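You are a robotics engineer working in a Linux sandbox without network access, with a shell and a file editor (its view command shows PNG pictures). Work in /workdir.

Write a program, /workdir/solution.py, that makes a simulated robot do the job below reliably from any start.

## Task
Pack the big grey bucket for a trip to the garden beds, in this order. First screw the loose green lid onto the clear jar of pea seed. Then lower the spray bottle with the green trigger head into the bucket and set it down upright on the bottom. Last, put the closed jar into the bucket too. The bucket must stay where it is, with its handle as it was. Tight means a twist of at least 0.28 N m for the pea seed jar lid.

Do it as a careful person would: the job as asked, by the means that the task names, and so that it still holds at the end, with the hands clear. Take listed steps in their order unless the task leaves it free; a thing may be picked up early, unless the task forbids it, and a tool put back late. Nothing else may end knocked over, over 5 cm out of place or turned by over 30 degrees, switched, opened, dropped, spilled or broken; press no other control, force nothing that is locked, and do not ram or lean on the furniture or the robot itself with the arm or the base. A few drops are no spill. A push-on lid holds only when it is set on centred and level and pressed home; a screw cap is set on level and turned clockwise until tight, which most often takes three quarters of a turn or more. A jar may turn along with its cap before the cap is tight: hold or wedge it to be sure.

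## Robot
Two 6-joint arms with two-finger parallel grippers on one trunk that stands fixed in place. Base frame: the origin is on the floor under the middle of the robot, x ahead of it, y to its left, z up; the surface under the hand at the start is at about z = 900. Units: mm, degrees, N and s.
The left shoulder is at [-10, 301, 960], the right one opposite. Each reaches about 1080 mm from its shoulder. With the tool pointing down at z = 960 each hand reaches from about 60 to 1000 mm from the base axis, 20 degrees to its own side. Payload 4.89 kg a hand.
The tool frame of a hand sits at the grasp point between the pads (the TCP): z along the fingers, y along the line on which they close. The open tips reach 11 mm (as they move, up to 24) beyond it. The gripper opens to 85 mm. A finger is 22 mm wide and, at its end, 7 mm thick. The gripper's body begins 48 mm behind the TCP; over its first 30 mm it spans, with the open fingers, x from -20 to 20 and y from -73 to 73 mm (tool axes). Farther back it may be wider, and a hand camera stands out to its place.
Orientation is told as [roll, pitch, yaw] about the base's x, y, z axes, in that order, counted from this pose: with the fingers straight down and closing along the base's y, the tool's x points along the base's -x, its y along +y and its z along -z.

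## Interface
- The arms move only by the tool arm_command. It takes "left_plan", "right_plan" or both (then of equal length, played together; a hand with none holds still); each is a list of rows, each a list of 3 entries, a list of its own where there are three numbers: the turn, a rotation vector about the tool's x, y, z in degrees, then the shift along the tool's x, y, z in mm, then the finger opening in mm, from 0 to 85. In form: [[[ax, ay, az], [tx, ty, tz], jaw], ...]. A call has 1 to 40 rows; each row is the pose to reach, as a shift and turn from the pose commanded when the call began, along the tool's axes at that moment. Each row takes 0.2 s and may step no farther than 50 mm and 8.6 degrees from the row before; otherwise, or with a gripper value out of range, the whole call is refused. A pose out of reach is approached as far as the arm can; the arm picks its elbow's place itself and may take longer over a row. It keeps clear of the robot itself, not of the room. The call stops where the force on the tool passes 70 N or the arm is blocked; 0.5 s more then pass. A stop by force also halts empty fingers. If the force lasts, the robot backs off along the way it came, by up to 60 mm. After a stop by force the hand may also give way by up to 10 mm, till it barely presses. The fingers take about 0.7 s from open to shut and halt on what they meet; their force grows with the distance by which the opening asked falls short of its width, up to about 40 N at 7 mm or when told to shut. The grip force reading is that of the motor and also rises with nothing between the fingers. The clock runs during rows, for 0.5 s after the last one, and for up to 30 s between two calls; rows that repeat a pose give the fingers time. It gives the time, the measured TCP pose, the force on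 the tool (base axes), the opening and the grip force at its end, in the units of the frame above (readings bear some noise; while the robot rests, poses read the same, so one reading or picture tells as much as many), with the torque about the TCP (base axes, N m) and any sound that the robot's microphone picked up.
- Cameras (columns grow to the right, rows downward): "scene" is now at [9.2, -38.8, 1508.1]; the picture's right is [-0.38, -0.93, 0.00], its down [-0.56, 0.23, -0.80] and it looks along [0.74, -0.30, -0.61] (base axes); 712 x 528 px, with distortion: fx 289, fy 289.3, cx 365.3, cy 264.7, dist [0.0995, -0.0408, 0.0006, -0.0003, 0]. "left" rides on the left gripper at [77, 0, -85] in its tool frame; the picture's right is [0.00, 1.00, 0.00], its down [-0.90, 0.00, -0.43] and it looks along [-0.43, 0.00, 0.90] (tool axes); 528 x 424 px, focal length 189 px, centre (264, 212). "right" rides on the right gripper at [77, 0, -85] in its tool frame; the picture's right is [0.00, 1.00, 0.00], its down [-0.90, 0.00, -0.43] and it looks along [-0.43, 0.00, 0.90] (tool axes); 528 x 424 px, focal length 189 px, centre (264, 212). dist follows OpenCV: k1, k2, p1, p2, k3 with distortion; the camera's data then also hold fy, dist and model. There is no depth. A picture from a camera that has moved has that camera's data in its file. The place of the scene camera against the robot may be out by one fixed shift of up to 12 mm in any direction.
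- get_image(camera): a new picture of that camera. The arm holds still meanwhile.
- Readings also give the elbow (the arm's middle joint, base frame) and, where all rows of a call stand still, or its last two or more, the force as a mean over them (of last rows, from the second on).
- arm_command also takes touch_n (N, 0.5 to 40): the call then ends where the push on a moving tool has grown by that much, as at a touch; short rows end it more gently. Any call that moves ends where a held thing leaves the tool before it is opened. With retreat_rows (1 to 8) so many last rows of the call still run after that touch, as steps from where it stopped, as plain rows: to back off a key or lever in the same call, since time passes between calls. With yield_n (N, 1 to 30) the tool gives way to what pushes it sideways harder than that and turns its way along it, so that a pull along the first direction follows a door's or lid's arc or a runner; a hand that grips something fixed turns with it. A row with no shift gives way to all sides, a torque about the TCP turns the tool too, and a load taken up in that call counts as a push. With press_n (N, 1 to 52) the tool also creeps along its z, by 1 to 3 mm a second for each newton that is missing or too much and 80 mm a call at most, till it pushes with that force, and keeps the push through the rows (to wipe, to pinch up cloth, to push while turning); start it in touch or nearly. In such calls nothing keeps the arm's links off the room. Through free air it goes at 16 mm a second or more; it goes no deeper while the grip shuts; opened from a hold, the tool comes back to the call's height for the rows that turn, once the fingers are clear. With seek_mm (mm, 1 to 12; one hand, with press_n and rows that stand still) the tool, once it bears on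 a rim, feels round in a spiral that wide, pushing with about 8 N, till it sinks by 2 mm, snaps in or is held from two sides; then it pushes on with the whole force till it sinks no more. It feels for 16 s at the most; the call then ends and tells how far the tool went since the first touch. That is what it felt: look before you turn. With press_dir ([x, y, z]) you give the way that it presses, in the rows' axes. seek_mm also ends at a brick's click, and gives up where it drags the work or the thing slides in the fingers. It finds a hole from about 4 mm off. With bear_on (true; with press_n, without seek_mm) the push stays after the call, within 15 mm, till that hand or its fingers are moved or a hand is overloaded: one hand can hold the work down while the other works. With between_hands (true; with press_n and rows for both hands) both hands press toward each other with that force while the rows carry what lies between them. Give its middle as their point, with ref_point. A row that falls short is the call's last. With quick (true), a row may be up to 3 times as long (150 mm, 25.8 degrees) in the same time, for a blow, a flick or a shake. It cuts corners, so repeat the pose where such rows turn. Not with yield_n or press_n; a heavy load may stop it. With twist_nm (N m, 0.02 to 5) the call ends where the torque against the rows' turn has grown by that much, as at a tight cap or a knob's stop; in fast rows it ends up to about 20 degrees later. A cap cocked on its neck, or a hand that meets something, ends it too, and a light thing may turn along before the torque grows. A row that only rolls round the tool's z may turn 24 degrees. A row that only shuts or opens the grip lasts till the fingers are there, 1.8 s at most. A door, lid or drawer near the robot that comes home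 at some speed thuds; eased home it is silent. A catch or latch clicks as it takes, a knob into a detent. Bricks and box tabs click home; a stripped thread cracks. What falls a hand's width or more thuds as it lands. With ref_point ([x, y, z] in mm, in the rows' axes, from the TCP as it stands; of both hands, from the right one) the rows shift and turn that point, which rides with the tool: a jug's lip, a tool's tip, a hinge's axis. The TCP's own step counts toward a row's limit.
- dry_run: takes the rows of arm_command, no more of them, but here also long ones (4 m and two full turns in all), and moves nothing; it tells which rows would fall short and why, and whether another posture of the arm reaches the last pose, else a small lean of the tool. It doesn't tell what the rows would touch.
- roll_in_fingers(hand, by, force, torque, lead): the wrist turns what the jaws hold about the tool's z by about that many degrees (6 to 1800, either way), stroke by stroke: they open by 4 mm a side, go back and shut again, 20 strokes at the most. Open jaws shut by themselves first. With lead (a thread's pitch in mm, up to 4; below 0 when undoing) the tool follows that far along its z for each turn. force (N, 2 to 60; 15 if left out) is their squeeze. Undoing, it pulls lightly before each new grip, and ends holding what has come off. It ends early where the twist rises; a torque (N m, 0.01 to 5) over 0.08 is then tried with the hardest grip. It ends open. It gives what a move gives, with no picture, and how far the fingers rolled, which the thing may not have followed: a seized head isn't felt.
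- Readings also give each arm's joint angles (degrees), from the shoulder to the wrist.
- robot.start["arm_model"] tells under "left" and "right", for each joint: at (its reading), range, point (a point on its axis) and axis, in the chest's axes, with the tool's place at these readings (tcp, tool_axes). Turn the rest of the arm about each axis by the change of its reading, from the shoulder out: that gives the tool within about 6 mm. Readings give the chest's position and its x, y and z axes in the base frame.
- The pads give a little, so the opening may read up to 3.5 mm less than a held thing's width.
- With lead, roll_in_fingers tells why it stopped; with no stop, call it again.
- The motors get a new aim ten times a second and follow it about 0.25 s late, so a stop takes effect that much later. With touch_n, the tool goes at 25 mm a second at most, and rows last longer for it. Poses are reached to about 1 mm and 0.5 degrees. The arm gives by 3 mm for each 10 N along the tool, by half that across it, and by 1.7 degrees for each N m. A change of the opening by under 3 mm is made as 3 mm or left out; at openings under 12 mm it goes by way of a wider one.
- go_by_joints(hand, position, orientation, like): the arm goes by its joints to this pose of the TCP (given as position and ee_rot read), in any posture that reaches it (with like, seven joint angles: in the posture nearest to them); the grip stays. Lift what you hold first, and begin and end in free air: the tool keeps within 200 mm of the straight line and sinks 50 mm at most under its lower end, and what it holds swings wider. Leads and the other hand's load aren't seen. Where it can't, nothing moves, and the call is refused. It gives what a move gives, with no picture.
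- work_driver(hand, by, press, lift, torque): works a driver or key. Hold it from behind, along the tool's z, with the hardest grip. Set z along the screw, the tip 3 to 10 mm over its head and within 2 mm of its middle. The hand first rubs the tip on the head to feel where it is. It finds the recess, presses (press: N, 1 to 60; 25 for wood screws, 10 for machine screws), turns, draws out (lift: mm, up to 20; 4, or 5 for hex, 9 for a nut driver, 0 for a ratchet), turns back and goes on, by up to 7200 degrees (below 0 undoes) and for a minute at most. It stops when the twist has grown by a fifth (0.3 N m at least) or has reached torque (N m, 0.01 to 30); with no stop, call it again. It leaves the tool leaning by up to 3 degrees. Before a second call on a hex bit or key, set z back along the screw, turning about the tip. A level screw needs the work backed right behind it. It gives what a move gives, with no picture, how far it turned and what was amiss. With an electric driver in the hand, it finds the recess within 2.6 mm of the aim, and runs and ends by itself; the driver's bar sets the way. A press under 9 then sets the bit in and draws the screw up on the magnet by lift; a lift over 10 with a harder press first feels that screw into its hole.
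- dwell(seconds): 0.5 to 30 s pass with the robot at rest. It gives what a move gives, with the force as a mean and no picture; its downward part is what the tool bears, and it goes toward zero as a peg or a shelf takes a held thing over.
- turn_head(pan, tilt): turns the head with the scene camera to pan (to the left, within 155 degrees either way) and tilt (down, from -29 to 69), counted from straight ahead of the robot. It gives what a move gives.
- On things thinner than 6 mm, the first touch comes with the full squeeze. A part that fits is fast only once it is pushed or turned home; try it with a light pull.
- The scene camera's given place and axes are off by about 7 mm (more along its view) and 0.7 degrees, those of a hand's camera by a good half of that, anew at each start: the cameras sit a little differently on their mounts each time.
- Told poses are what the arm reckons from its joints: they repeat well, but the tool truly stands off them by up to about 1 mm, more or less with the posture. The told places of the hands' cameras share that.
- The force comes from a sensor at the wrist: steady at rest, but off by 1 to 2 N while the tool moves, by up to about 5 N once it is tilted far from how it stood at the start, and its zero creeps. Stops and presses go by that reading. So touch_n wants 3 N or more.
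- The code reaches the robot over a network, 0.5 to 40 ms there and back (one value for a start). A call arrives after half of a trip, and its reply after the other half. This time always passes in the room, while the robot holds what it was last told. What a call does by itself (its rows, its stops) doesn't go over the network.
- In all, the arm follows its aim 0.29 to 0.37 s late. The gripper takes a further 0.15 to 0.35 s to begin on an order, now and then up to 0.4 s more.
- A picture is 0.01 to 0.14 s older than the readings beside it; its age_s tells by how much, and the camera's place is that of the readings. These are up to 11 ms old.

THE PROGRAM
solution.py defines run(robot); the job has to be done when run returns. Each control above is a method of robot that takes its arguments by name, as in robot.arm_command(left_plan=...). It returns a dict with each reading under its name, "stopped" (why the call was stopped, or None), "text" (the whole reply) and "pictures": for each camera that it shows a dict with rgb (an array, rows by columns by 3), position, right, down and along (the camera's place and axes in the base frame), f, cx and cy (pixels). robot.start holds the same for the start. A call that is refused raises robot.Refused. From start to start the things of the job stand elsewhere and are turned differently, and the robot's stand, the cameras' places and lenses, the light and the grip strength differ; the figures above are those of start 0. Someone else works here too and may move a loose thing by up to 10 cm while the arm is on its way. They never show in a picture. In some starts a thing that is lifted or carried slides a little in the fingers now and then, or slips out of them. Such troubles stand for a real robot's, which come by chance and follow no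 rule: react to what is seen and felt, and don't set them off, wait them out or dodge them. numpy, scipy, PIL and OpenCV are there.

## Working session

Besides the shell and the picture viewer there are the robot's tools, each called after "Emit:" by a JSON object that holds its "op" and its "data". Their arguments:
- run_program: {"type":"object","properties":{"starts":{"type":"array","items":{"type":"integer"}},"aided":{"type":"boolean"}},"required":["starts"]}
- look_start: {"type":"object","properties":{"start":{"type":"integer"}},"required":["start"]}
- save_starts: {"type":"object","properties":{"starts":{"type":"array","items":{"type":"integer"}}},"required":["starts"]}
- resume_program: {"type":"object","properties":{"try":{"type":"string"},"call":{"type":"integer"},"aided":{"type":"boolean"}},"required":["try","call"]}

Start 0 reads:
time_s: 0.0
left_position: [380.6, 75.9, 1355.9]
left_ee_rot: [0.0, 0.0, 0.0]
left_wrist_force: [0.0, 0.0, 0.0]
left_wrist_torque: [0.0, 0.0, 0.0]
left_finger_gap: 85.3
left_finger_force: 0.0
left_joint angles: [30.5, 3.0, 0.0, 54.0, 57.0, 90.0, 30.4]
left_elbow: [76.0, 403.0, 1383.8]
right_position: [350.7, -166.0, 1355.9]
right_ee_rot: [0.0, -0.1, 0.0]
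right_wrist_force: [0.0, 0.0, 0.0]
right_wrist_torque: [0.0, 0.0, 0.0]
right_finger_gap: 85.3
right_finger_force: 0.2
right_joint angles: [20.8, -8.7, 0.0, 64.9, 56.3, 90.0, 20.9]
right_elbow: [-1.8, -436.0, 1380.1]
chest position: [0.2, 0.0, 960.0]
chest axes: [[1.0, -0.0002, 0.0], [0.0002, 1.0, 0.0], [0.0, 0.0, 1.0]]
head pan, tilt: [-22.2, 37.3]
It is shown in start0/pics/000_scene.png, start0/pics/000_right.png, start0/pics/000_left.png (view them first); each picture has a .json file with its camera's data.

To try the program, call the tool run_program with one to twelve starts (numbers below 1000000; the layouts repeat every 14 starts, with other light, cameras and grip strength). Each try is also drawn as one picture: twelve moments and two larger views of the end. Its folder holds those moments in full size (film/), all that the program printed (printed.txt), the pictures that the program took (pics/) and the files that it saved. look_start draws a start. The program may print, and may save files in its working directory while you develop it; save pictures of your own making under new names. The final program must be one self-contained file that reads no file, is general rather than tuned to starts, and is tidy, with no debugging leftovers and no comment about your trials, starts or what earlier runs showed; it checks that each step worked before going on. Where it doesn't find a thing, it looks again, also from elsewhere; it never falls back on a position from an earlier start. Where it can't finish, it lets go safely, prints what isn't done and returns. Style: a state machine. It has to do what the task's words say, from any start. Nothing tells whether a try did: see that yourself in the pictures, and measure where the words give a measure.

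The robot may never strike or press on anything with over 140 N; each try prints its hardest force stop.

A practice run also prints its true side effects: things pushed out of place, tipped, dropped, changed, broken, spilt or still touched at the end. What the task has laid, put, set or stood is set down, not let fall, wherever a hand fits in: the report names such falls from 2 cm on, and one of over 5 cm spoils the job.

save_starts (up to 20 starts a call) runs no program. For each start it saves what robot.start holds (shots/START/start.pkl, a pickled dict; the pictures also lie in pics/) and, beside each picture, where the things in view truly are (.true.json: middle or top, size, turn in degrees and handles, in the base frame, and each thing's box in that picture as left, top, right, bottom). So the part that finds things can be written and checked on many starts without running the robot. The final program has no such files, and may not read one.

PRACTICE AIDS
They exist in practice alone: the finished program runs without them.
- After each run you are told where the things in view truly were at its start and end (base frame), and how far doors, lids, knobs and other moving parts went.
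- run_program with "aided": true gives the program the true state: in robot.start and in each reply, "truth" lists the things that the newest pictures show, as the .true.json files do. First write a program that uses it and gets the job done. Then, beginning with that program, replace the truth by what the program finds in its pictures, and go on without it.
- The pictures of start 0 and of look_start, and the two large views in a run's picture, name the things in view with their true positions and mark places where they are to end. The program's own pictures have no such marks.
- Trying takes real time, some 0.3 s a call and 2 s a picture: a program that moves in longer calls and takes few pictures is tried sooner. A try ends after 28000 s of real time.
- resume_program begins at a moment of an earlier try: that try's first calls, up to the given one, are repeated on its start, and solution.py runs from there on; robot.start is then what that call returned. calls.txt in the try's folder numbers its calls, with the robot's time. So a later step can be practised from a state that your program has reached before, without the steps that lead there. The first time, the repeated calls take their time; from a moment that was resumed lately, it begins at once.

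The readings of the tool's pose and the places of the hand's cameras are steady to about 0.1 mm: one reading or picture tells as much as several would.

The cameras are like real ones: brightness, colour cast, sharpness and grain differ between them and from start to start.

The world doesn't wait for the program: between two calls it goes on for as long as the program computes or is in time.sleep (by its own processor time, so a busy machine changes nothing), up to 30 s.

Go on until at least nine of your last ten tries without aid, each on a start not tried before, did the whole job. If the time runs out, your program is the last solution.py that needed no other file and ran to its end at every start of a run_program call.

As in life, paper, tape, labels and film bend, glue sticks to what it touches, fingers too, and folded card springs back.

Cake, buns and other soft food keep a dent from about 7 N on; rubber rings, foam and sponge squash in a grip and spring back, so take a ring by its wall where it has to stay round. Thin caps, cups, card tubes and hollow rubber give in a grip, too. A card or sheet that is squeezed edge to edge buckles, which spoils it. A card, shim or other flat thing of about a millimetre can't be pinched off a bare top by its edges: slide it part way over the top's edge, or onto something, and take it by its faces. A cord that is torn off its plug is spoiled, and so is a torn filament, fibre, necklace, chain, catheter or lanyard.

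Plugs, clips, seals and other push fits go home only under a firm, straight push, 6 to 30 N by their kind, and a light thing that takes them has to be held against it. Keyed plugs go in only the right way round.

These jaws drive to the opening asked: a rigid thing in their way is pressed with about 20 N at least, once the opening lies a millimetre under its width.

```bash
cd /workdir; ls -laR . | head -50; cat start0/pics/*.json; nproc; free -g; python3 -V; pip list 2>/dev/null
```

```text
.:
total 16
drwxr-xr-x  4 agent agent 4096 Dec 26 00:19 .
drwxr-xr-x 22 root  root  4096 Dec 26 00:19 ..
drwxr-xr-x  2 agent agent 4096 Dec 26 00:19 pics
drwxr-xr-x  3 agent agent 4096 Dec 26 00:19 start0

./pics:
total 8
drwxr-xr-x 2 agent agent 4096 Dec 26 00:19 .
drwxr-xr-x 4 agent agent 4096 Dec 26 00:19 ..

./start0:
total 12
drwxr-xr-x 3 agent agent 4096 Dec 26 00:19 .
drwxr-xr-x 4 agent agent 4096 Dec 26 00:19 ..
drwxr-xr-x 2 agent agent 4096 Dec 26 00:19 pics

./start0/pics:
total 1416
drwxr-xr-x 2 agent agent   4096 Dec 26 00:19 .
drwxr-xr-x 3 agent agent   4096 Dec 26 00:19 ..
-rw-r--r-- 1 agent agent    191 Jan  1  1970 000_left.json
-rw-r--r-- 1 agent agent 360223 Jan  1  1970 000_left.png
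-rw-r--r-- 1 agent agent    194 Jan  1  1970 000_right.json
-rw-r--r-- 1 agent agent 376761 Jan  1  1970 000_right.png
-rw-r--r-- 1 agent agent    273 Jan  1  1970 000_scene.json
-rw-r--r-- 1 agent agent 691530 Jan  1  1970 000_scene.png
{"position": [303.3, 75.4, 1441.1], "right": [0.0006, 1.0, 0.002], "down": [0.9023, -0.0013, 0.4311], "along": [0.4311, 0.0015, -0.9023], "f": 189.0, "cx": 264.0, "cy": 212.0, "age_s": 0.029}{"position": [273.9, -166.2, 1440.5], "right": [-0.0001, 1.0, 0.0022], "down": [0.9019, -0.0009, 0.4321], "along": [0.4321, 0.002, -0.9019], "f": 189.0, "cx": 264.0, "cy": 212.0, "age_s": 0.042}{"position": [9.2, -38.8, 1508.1], "right": [-0.3778, -0.9259, 0.0], "down": [-0.561, 0.2289, -0.7955], "along": [0.7366, -0.3005, -0.6059], "f": 289.0, "cx": 365.3, "cy": 264.7, "fy": 289.3, "dist": [0.0995, -0.0408, 0.0006, -0.0003, 0], "model": "radial", "age_s": 0.033}2
               total        used        free      shared  buff/cache   available
Mem:               3           0           3           0           0           3
Swap:              0           0           0
Python 3.13.15
```

View /workdir/start0/pics/000_scene.png

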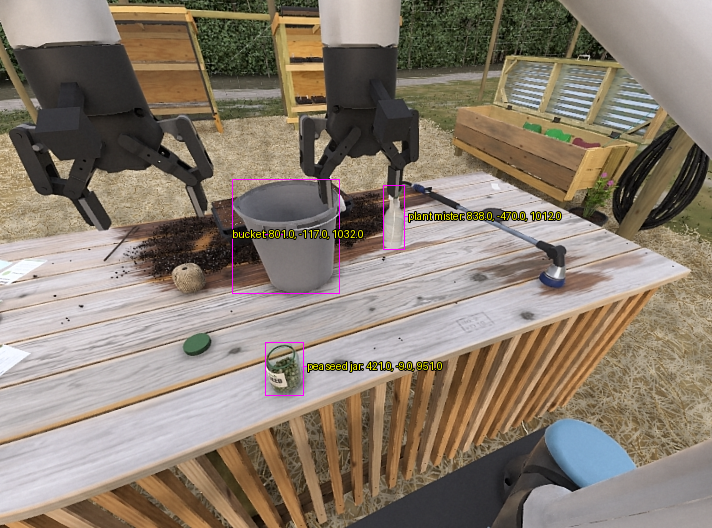

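View /workdir/start0/pics/000_right.png

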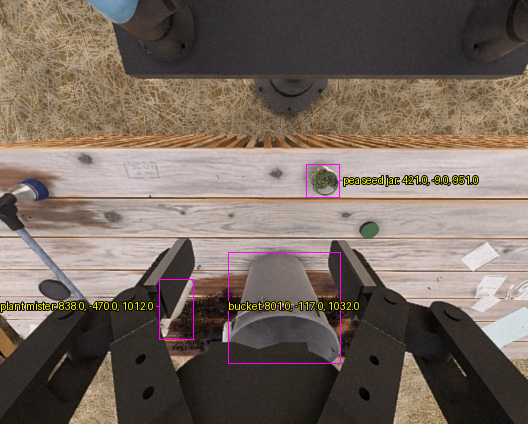

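View /workdir/start0/pics/000_left.png

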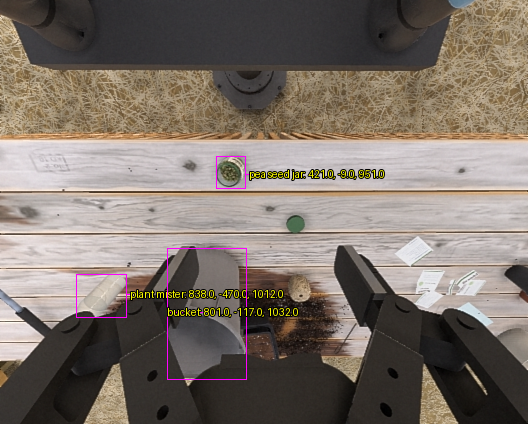

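Emit:
{"op": "save_starts", "data": {"starts": [0,1,2,3,4,5,6,7,8,9,10,11,12,13,14,15,16,17,18,19]}}

```text
shots/0: start.pkl, pics/000_scene.true.json, pics/000_right.true.json, pics/000_left.true.json
shots/1: start.pkl, pics/000_scene.true.json, pics/000_right.true.json, pics/000_left.true.json
shots/2: start.pkl, pics/000_scene.true.json, pics/000_right.true.json, pics/000_left.true.json
shots/3: start.pkl, pics/000_scene.true.json, pics/000_right.true.json, pics/000_left.true.json
shots/4: start.pkl, pics/000_scene.true.json, pics/000_right.true.json, pics/000_left.true.json
shots/5: start.pkl, pics/000_scene.true.json, pics/000_right.true.json, pics/000_left.true.json
shots/6: start.pkl, pics/000_scene.true.json, pics/000_right.true.json, pics/000_left.true.json
shots/7: start.pkl, pics/000_scene.true.json, pics/000_right.true.json, pics/000_left.true.json
shots/8: start.pkl, pics/000_scene.true.json, pics/000_right.true.json, pics/000_left.true.json
shots/9: start.pkl, pics/000_scene.true.json, pics/000_right.true.json, pics/000_left.true.json
shots/10: start.pkl, pics/000_scene.true.json, pics/000_right.true.json, pics/000_left.true.json
shots/11: start.pkl, pics/000_scene.true.json, pics/000_right.true.json, pics/000_left.true.json
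shots/12: start.pkl, pics/000_scene.true.json, pics/000_right.true.json, pics/000_left.true.json
shots/13: start.pkl, pics/000_scene.true.json, pics/000_right.true.json, pics/000_left.true.json
shots/14: start.pkl, pics/000_scene.true.json, pics/000_right.true.json, pics/000_left.true.json
shots/15: start.pkl, pics/000_scene.true.json, pics/000_right.true.json, pics/000_left.true.json
shots/16: start.pkl, pics/000_scene.true.json, pics/000_right.true.json, pics/000_left.true.json
shots/17: start.pkl, pics/000_scene.true.json, pics/000_right.true.json, pics/000_left.true.json
shots/18: start.pkl, pics/000_scene.true.json, pics/000_right.true.json, pics/000_left.true.json
shots/19: start.pkl, pics/000_scene.true.json, pics/000_right.true.json, pics/000_left.true.json
```

```bash
cd /workdir; ls shots/0 shots/0/pics; cat shots/0/pics/*.true.json; python3 -c "
import pickle,numpy as np
s=pickle.load(open('shots/0/start.pkl','rb'))
for k,v in s.items():
    if k=='pictures':
        for c,p in v.items(): print(c,{a:(b.shape if hasattr(b,'shape') and a=='rgb' else b) for a,b in p.items()})
    else: print(repr(k),repr(v))
"; python3 -c "
import cv2,scipy,numpy,PIL;print(cv2.__version__,scipy.__version__,numpy.__version__,PIL.__version__)
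try:
  import matplotlib; print('mpl')
except Exception as e: print(e)
try:
  import sklearn; print('skl')
except Exception as e: print(e)
"
```

```text
shots/0:
pics
start.pkl

shots/0/pics:
000_left.json
000_left.png
000_left.true.json
000_right.json
000_right.png
000_right.true.json
000_scene.json
000_scene.png
000_scene.true.json
{"time_s": 0.0, "things": [{"name": "pea seed jar", "centre": [421.0, -9.0, 951.0], "size": [68.0, 68.0, 103.0], "yaw": -154.0, "tilt": 0, "foot_top_z": [900.0, 1003.0], "box": [216, 156, 245, 188]}, {"name": "plant mister", "centre": [838.0, -470.0, 1012.0], "size": [94.0, 74.0, 225.0], "yaw": -44.0, "tilt": 0, "foot_top_z": [900.0, 1125.0], "box": [76, 274, 126, 317]}, {"name": "bucket", "centre": [801.0, -117.0, 1032.0], "size": [280.0, 276.0, 265.0], "yaw": -8.0, "tilt": 0, "foot_top_z": [900.0, 1165.0], "box": [167, 248, 246, 379]}]}{"time_s": 0.0, "things": [{"name": "pea seed jar", "centre": [421.0, -9.0, 951.0], "size": [68.0, 68.0, 103.0], "yaw": -154.0, "tilt": 0, "foot_top_z": [900.0, 1003.0], "box": [306, 164, 339, 197]}, {"name": "plant mister", "centre": [838.0, -470.0, 1012.0], "size": [94.0, 74.0, 225.0], "yaw": -44.0, "tilt": 0, "foot_top_z": [900.0, 1125.0], "box": [159, 279, 193, 339]}, {"name": "bucket", "centre": [801.0, -117.0, 1032.0], "size": [280.0, 276.0, 265.0], "yaw": -8.0, "tilt": 0, "foot_top_z": [900.0, 1165.0], "box": [228, 252, 340, 363]}]}{"time_s": 0.0, "things": [{"name": "pea seed jar", "centre": [421.0, -9.0, 951.0], "size": [68.0, 68.0, 103.0], "yaw": -154.0, "tilt": 0, "foot_top_z": [900.0, 1003.0], "box": [265, 342, 303, 395]}, {"name": "plant mister", "centre": [838.0, -470.0, 1012.0], "size": [94.0, 74.0, 225.0], "yaw": -44.0, "tilt": 0, "foot_top_z": [900.0, 1125.0], "box": [383, 185, 404, 249]},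 {"name": "bucket", "centre": [801.0, -117.0, 1032.0], "size": [280.0, 276.0, 265.0], "yaw": -8.0, "tilt": 0, "foot_top_z": [900.0, 1165.0], "box": [232, 179, 339, 293]}]}'stopped' None
'text' 'time_s: 0.0\nleft_position: [380.6, 75.9, 1355.9]\nleft_ee_rot: [0.0, 0.0, 0.0]\nleft_wrist_force: [0.0, 0.0, 0.0]\nleft_wrist_torque: [0.0, 0.0, 0.0]\nleft_finger_gap: 85.3\nleft_finger_force: 0.0\nleft_joint angles: [30.5, 3.0, 0.0, 54.0, 57.0, 90.0, 30.4]\nleft_elbow: [76.0, 403.0, 1383.8]\nright_position: [350.7, -166.0, 1355.9]\nright_ee_rot: [0.0, -0.1, 0.0]\nright_wrist_force: [0.0, 0.0, 0.0]\nright_wrist_torque: [0.0, 0.0, 0.0]\nright_finger_gap: 85.3\nright_finger_force: 0.2\nright_joint angles: [20.8, -8.7, 0.0, 64.9, 56.3, 90.0, 20.9]\nright_elbow: [-1.8, -436.0, 1380.1]\nchest position: [0.2, 0.0, 960.0]\nchest axes: [[1.0, -0.0002, 0.0], [0.0002, 1.0, 0.0], [0.0, 0.0, 1.0]]\nhead pan, tilt: [-22.2, 37.3]'
'time_s' 0.0
'left_position' [380.6, 75.9, 1355.9]
'left_ee_rot' [0.0, 0.0, 0.0]
'left_wrist_force' [0.0, 0.0, 0.0]
'left_wrist_torque' [0.0, 0.0, 0.0]
'left_finger_gap' 85.3
'left_finger_force' 0.0
'left_joint angles' [30.5, 3.0, 0.0, 54.0, 57.0, 90.0, 30.4]
'left_elbow' [76.0, 403.0, 1383.8]
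'right_position' [350.7, -166.0, 1355.9]
'right_ee_rot' [0.0, -0.1, 0.0]
'right_wrist_force' [0.0, 0.0, 0.0]
'right_wrist_torque' [0.0, 0.0, 0.0]
'right_finger_gap' 85.3
'right_finger_force' 0.2
'right_joint angles' [20.8, -8.7, 0.0, 64.9, 56.3, 90.0, 20.9]
'right_elbow' [-1.8, -436.0, 1380.1]
'chest position' [0.2, 0.0, 960.0]
'chest axes' [[1.0, -0.0002, 0.0], [0.0002, 1.0, 0.0], [0.0, 0.0, 1.0]]
'head pan, tilt' [-22.2, 37.3]
scene {'position': array([   9.2,  -38.8, 1508.1]), 'right': array([-0.3778, -0.9259,  0.    ]), 'down': array([-0.561 ,  0.2289, -0.7955]), 'along': array([ 0.7366, -0.3005, -0.6059]), 'f': 289.0, 'cx': 365.3, 'cy': 264.7, 'fy': 289.3, 'dist': array([ 0.0995, -0.0408,  0.0006, -0.0003,  0.    ]), 'model': 'radial', 'age_s': 0.033, 'rgb': (528, 712, 3)}
right {'position': array([ 273.9, -166.2, 1440.5]), 'right': array([-1.0e-04,  1.0e+00,  2.2e-03]), 'down': array([ 9.019e-01, -9.000e-04,  4.321e-01]), 'along': array([ 0.4321,  0.002 , -0.9019]), 'f': 189.0, 'cx': 264.0, 'cy': 212.0, 'age_s': 0.042, 'rgb': (424, 528, 3)}
left {'position': array([ 303.3,   75.4, 1441.1]), 'right': array([6.e-04, 1.e+00, 2.e-03]), 'down': array([ 0.9023, -0.0013,  0.4311]), 'along': array([ 0.4311,  0.0015, -0.9023]), 'f': 189.0, 'cx': 264.0, 'cy': 212.0, 'age_s': 0.029, 'rgb': (424, 528, 3)}
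'arm_model' {'left': {'at': [30.47, 2.99, 0.0, 54.02, 57.01, 90.0, 30.43], 'range': [[-170.0, 170.0], [-95.0, 112.0], [0.0, 0.0], [2.0, 164.0], [-66.0, 273.0], [-170.0, 170.0], [-175.0, 175.0]], 'point': [[60.0, 420.0, 0.0], [-10.0, 301.1, 0.0], [-10.0, 301.1, 0.0], [75.6, 402.7, 424.4], [359.0, 236.0, 637.9], [294.6, 126.5, 637.9], [380.7, 75.8, 537.9]], 'axis': [[0.0, 0.0, -1.0], [0.5071, 0.8619, 0.0], [0.0, 0.0, 0.0], [0.5071, 0.8619, 0.0], [-0.5071, -0.8619, 0.0], [0.8619, -0.5071, 0.0], [0.0, -0.0001, 1.0]], 'slides': [False, False, False, False, False, False, False], 'tcp': [380.7, 75.8, 395.8], 'tool_axes': [[-1.0, 0.0007, 0.0], [0.0007, 1.0, 0.0001], [0.0, 0.0001, -1.0]]}, 'right': {'at': [20.83, -8.67, 0.0, 64.93, 56.31, 90.0, 20.86], 'range': [[-170.0, 170.0], [-95.0, 112.0], [0.0, 0.0], [2.0, 164.0], [-66.0, 273.0], [-170.0, 170.0], [-175.0, 175.0]], 'point': [[60.0, -420.0, 0.0], [10.9, -291.0, 0.0], [10.9, -291.0, 0.0], [-2.4, -436.3, 420.1], [302.2, -320.3, 637.9], [257.1, -201.6, 637.9], [350.6, -166.0, 538.0]], 'axis': [[0.0, 0.0, 1.0], [-0.3557, 0.9346, 0.0], [0.0, 0.0, 0.0], [-0.3557, 0.9346, 0.0], [0.3557, -0.9346, 0.0], [-0.9346, -0.3557, -0.001], [0.001, 0.0004, -1.0]], 'slides': [False, False, False, False, False, False, False], 'tcp': [350.8, -166.0, 396.0], 'tool_axes': [[-1.0, 0.0004, -0.001], [0.0004, 1.0, 0.0004], [0.001, 0.0004, -1.0]]}}
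4.12.0 1.16.1 2.3.5 12.3.0
No module named 'matplotlib'
No module named 'sklearn'
```

```bash
cd /workdir; python3 -c "
import json,pickle
for s in range(20):
    seen={}
    for c in ['scene','left','right']:
        for t in json.load(open(f'shots/{s}/pics/000_{c}.true.json'))['things']: seen[t['name']]=t
    st=pickle.load(open(f'shots/{s}/start.pkl','rb'))
    print(s, st['left_position'], st['right_position'], st['head pan, tilt'], st['chest position'],st['left_ee_rot'])
    for n,t in seen.items(): print('    ',n,t['centre'],t['size'],t['yaw'],t['foot_top_z'], {k:v for k,v in t.items() if k not in ('name','centre','size','yaw','foot_top_z','box','tilt')})
"
python3 -c "
import cv2,numpy as np
for k in range(4):
    ims=[cv2.imread(f'shots/{s}/pics/000_scene.png') for s in range(4*k,4*k+4)]
    cv2.imwrite(f'/tmp/m{k}.png',np.vstack([np.hstack(ims[:2]),np.hstack(ims[2:])]))
"
```

```text
0 [380.6, 75.9, 1355.9] [350.7, -166.0, 1355.9] [-22.2, 37.3] [0.2, 0.0, 960.0] [0.0, 0.0, 0.0]
     pea seed jar [421.0, -9.0, 951.0] [68.0, 68.0, 103.0] -154.0 [900.0, 1003.0] {}
     plant mister [838.0, -470.0, 1012.0] [94.0, 74.0, 225.0] -44.0 [900.0, 1125.0] {}
     bucket [801.0, -117.0, 1032.0] [280.0, 276.0, 265.0] -8.0 [900.0, 1165.0] {}
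1 [349.0, 170.4, 1355.3] [342.1, -183.0, 1355.6] [-15.2, 43.2] [-0.1, -0.1, 960.2] [-0.3, 0.2, 0.3]
     pea seed jar [413.0, -43.0, 951.0] [68.0, 68.0, 103.0] -114.0 [900.0, 1003.0] {}
     plant mister [567.0, -329.0, 1012.0] [94.0, 74.0, 225.0] 77.0 [900.0, 1125.0] {}
     bucket [834.0, 75.0, 1032.0] [280.0, 276.0, 265.0] -1.0 [900.0, 1165.0] {}Traceback (most recent call last):
  File "<string>", line 9, in <module>
    for n,t in seen.items(): print('    ',n,t['centre'],t['size'],t['yaw'],t['foot_top_z'], {k:v for k,v in t.items() if k not in ('name','centre','size','yaw','foot_top_z','box','tilt')})
                                                        ~^^^^^^^^
KeyError: 'size'
```

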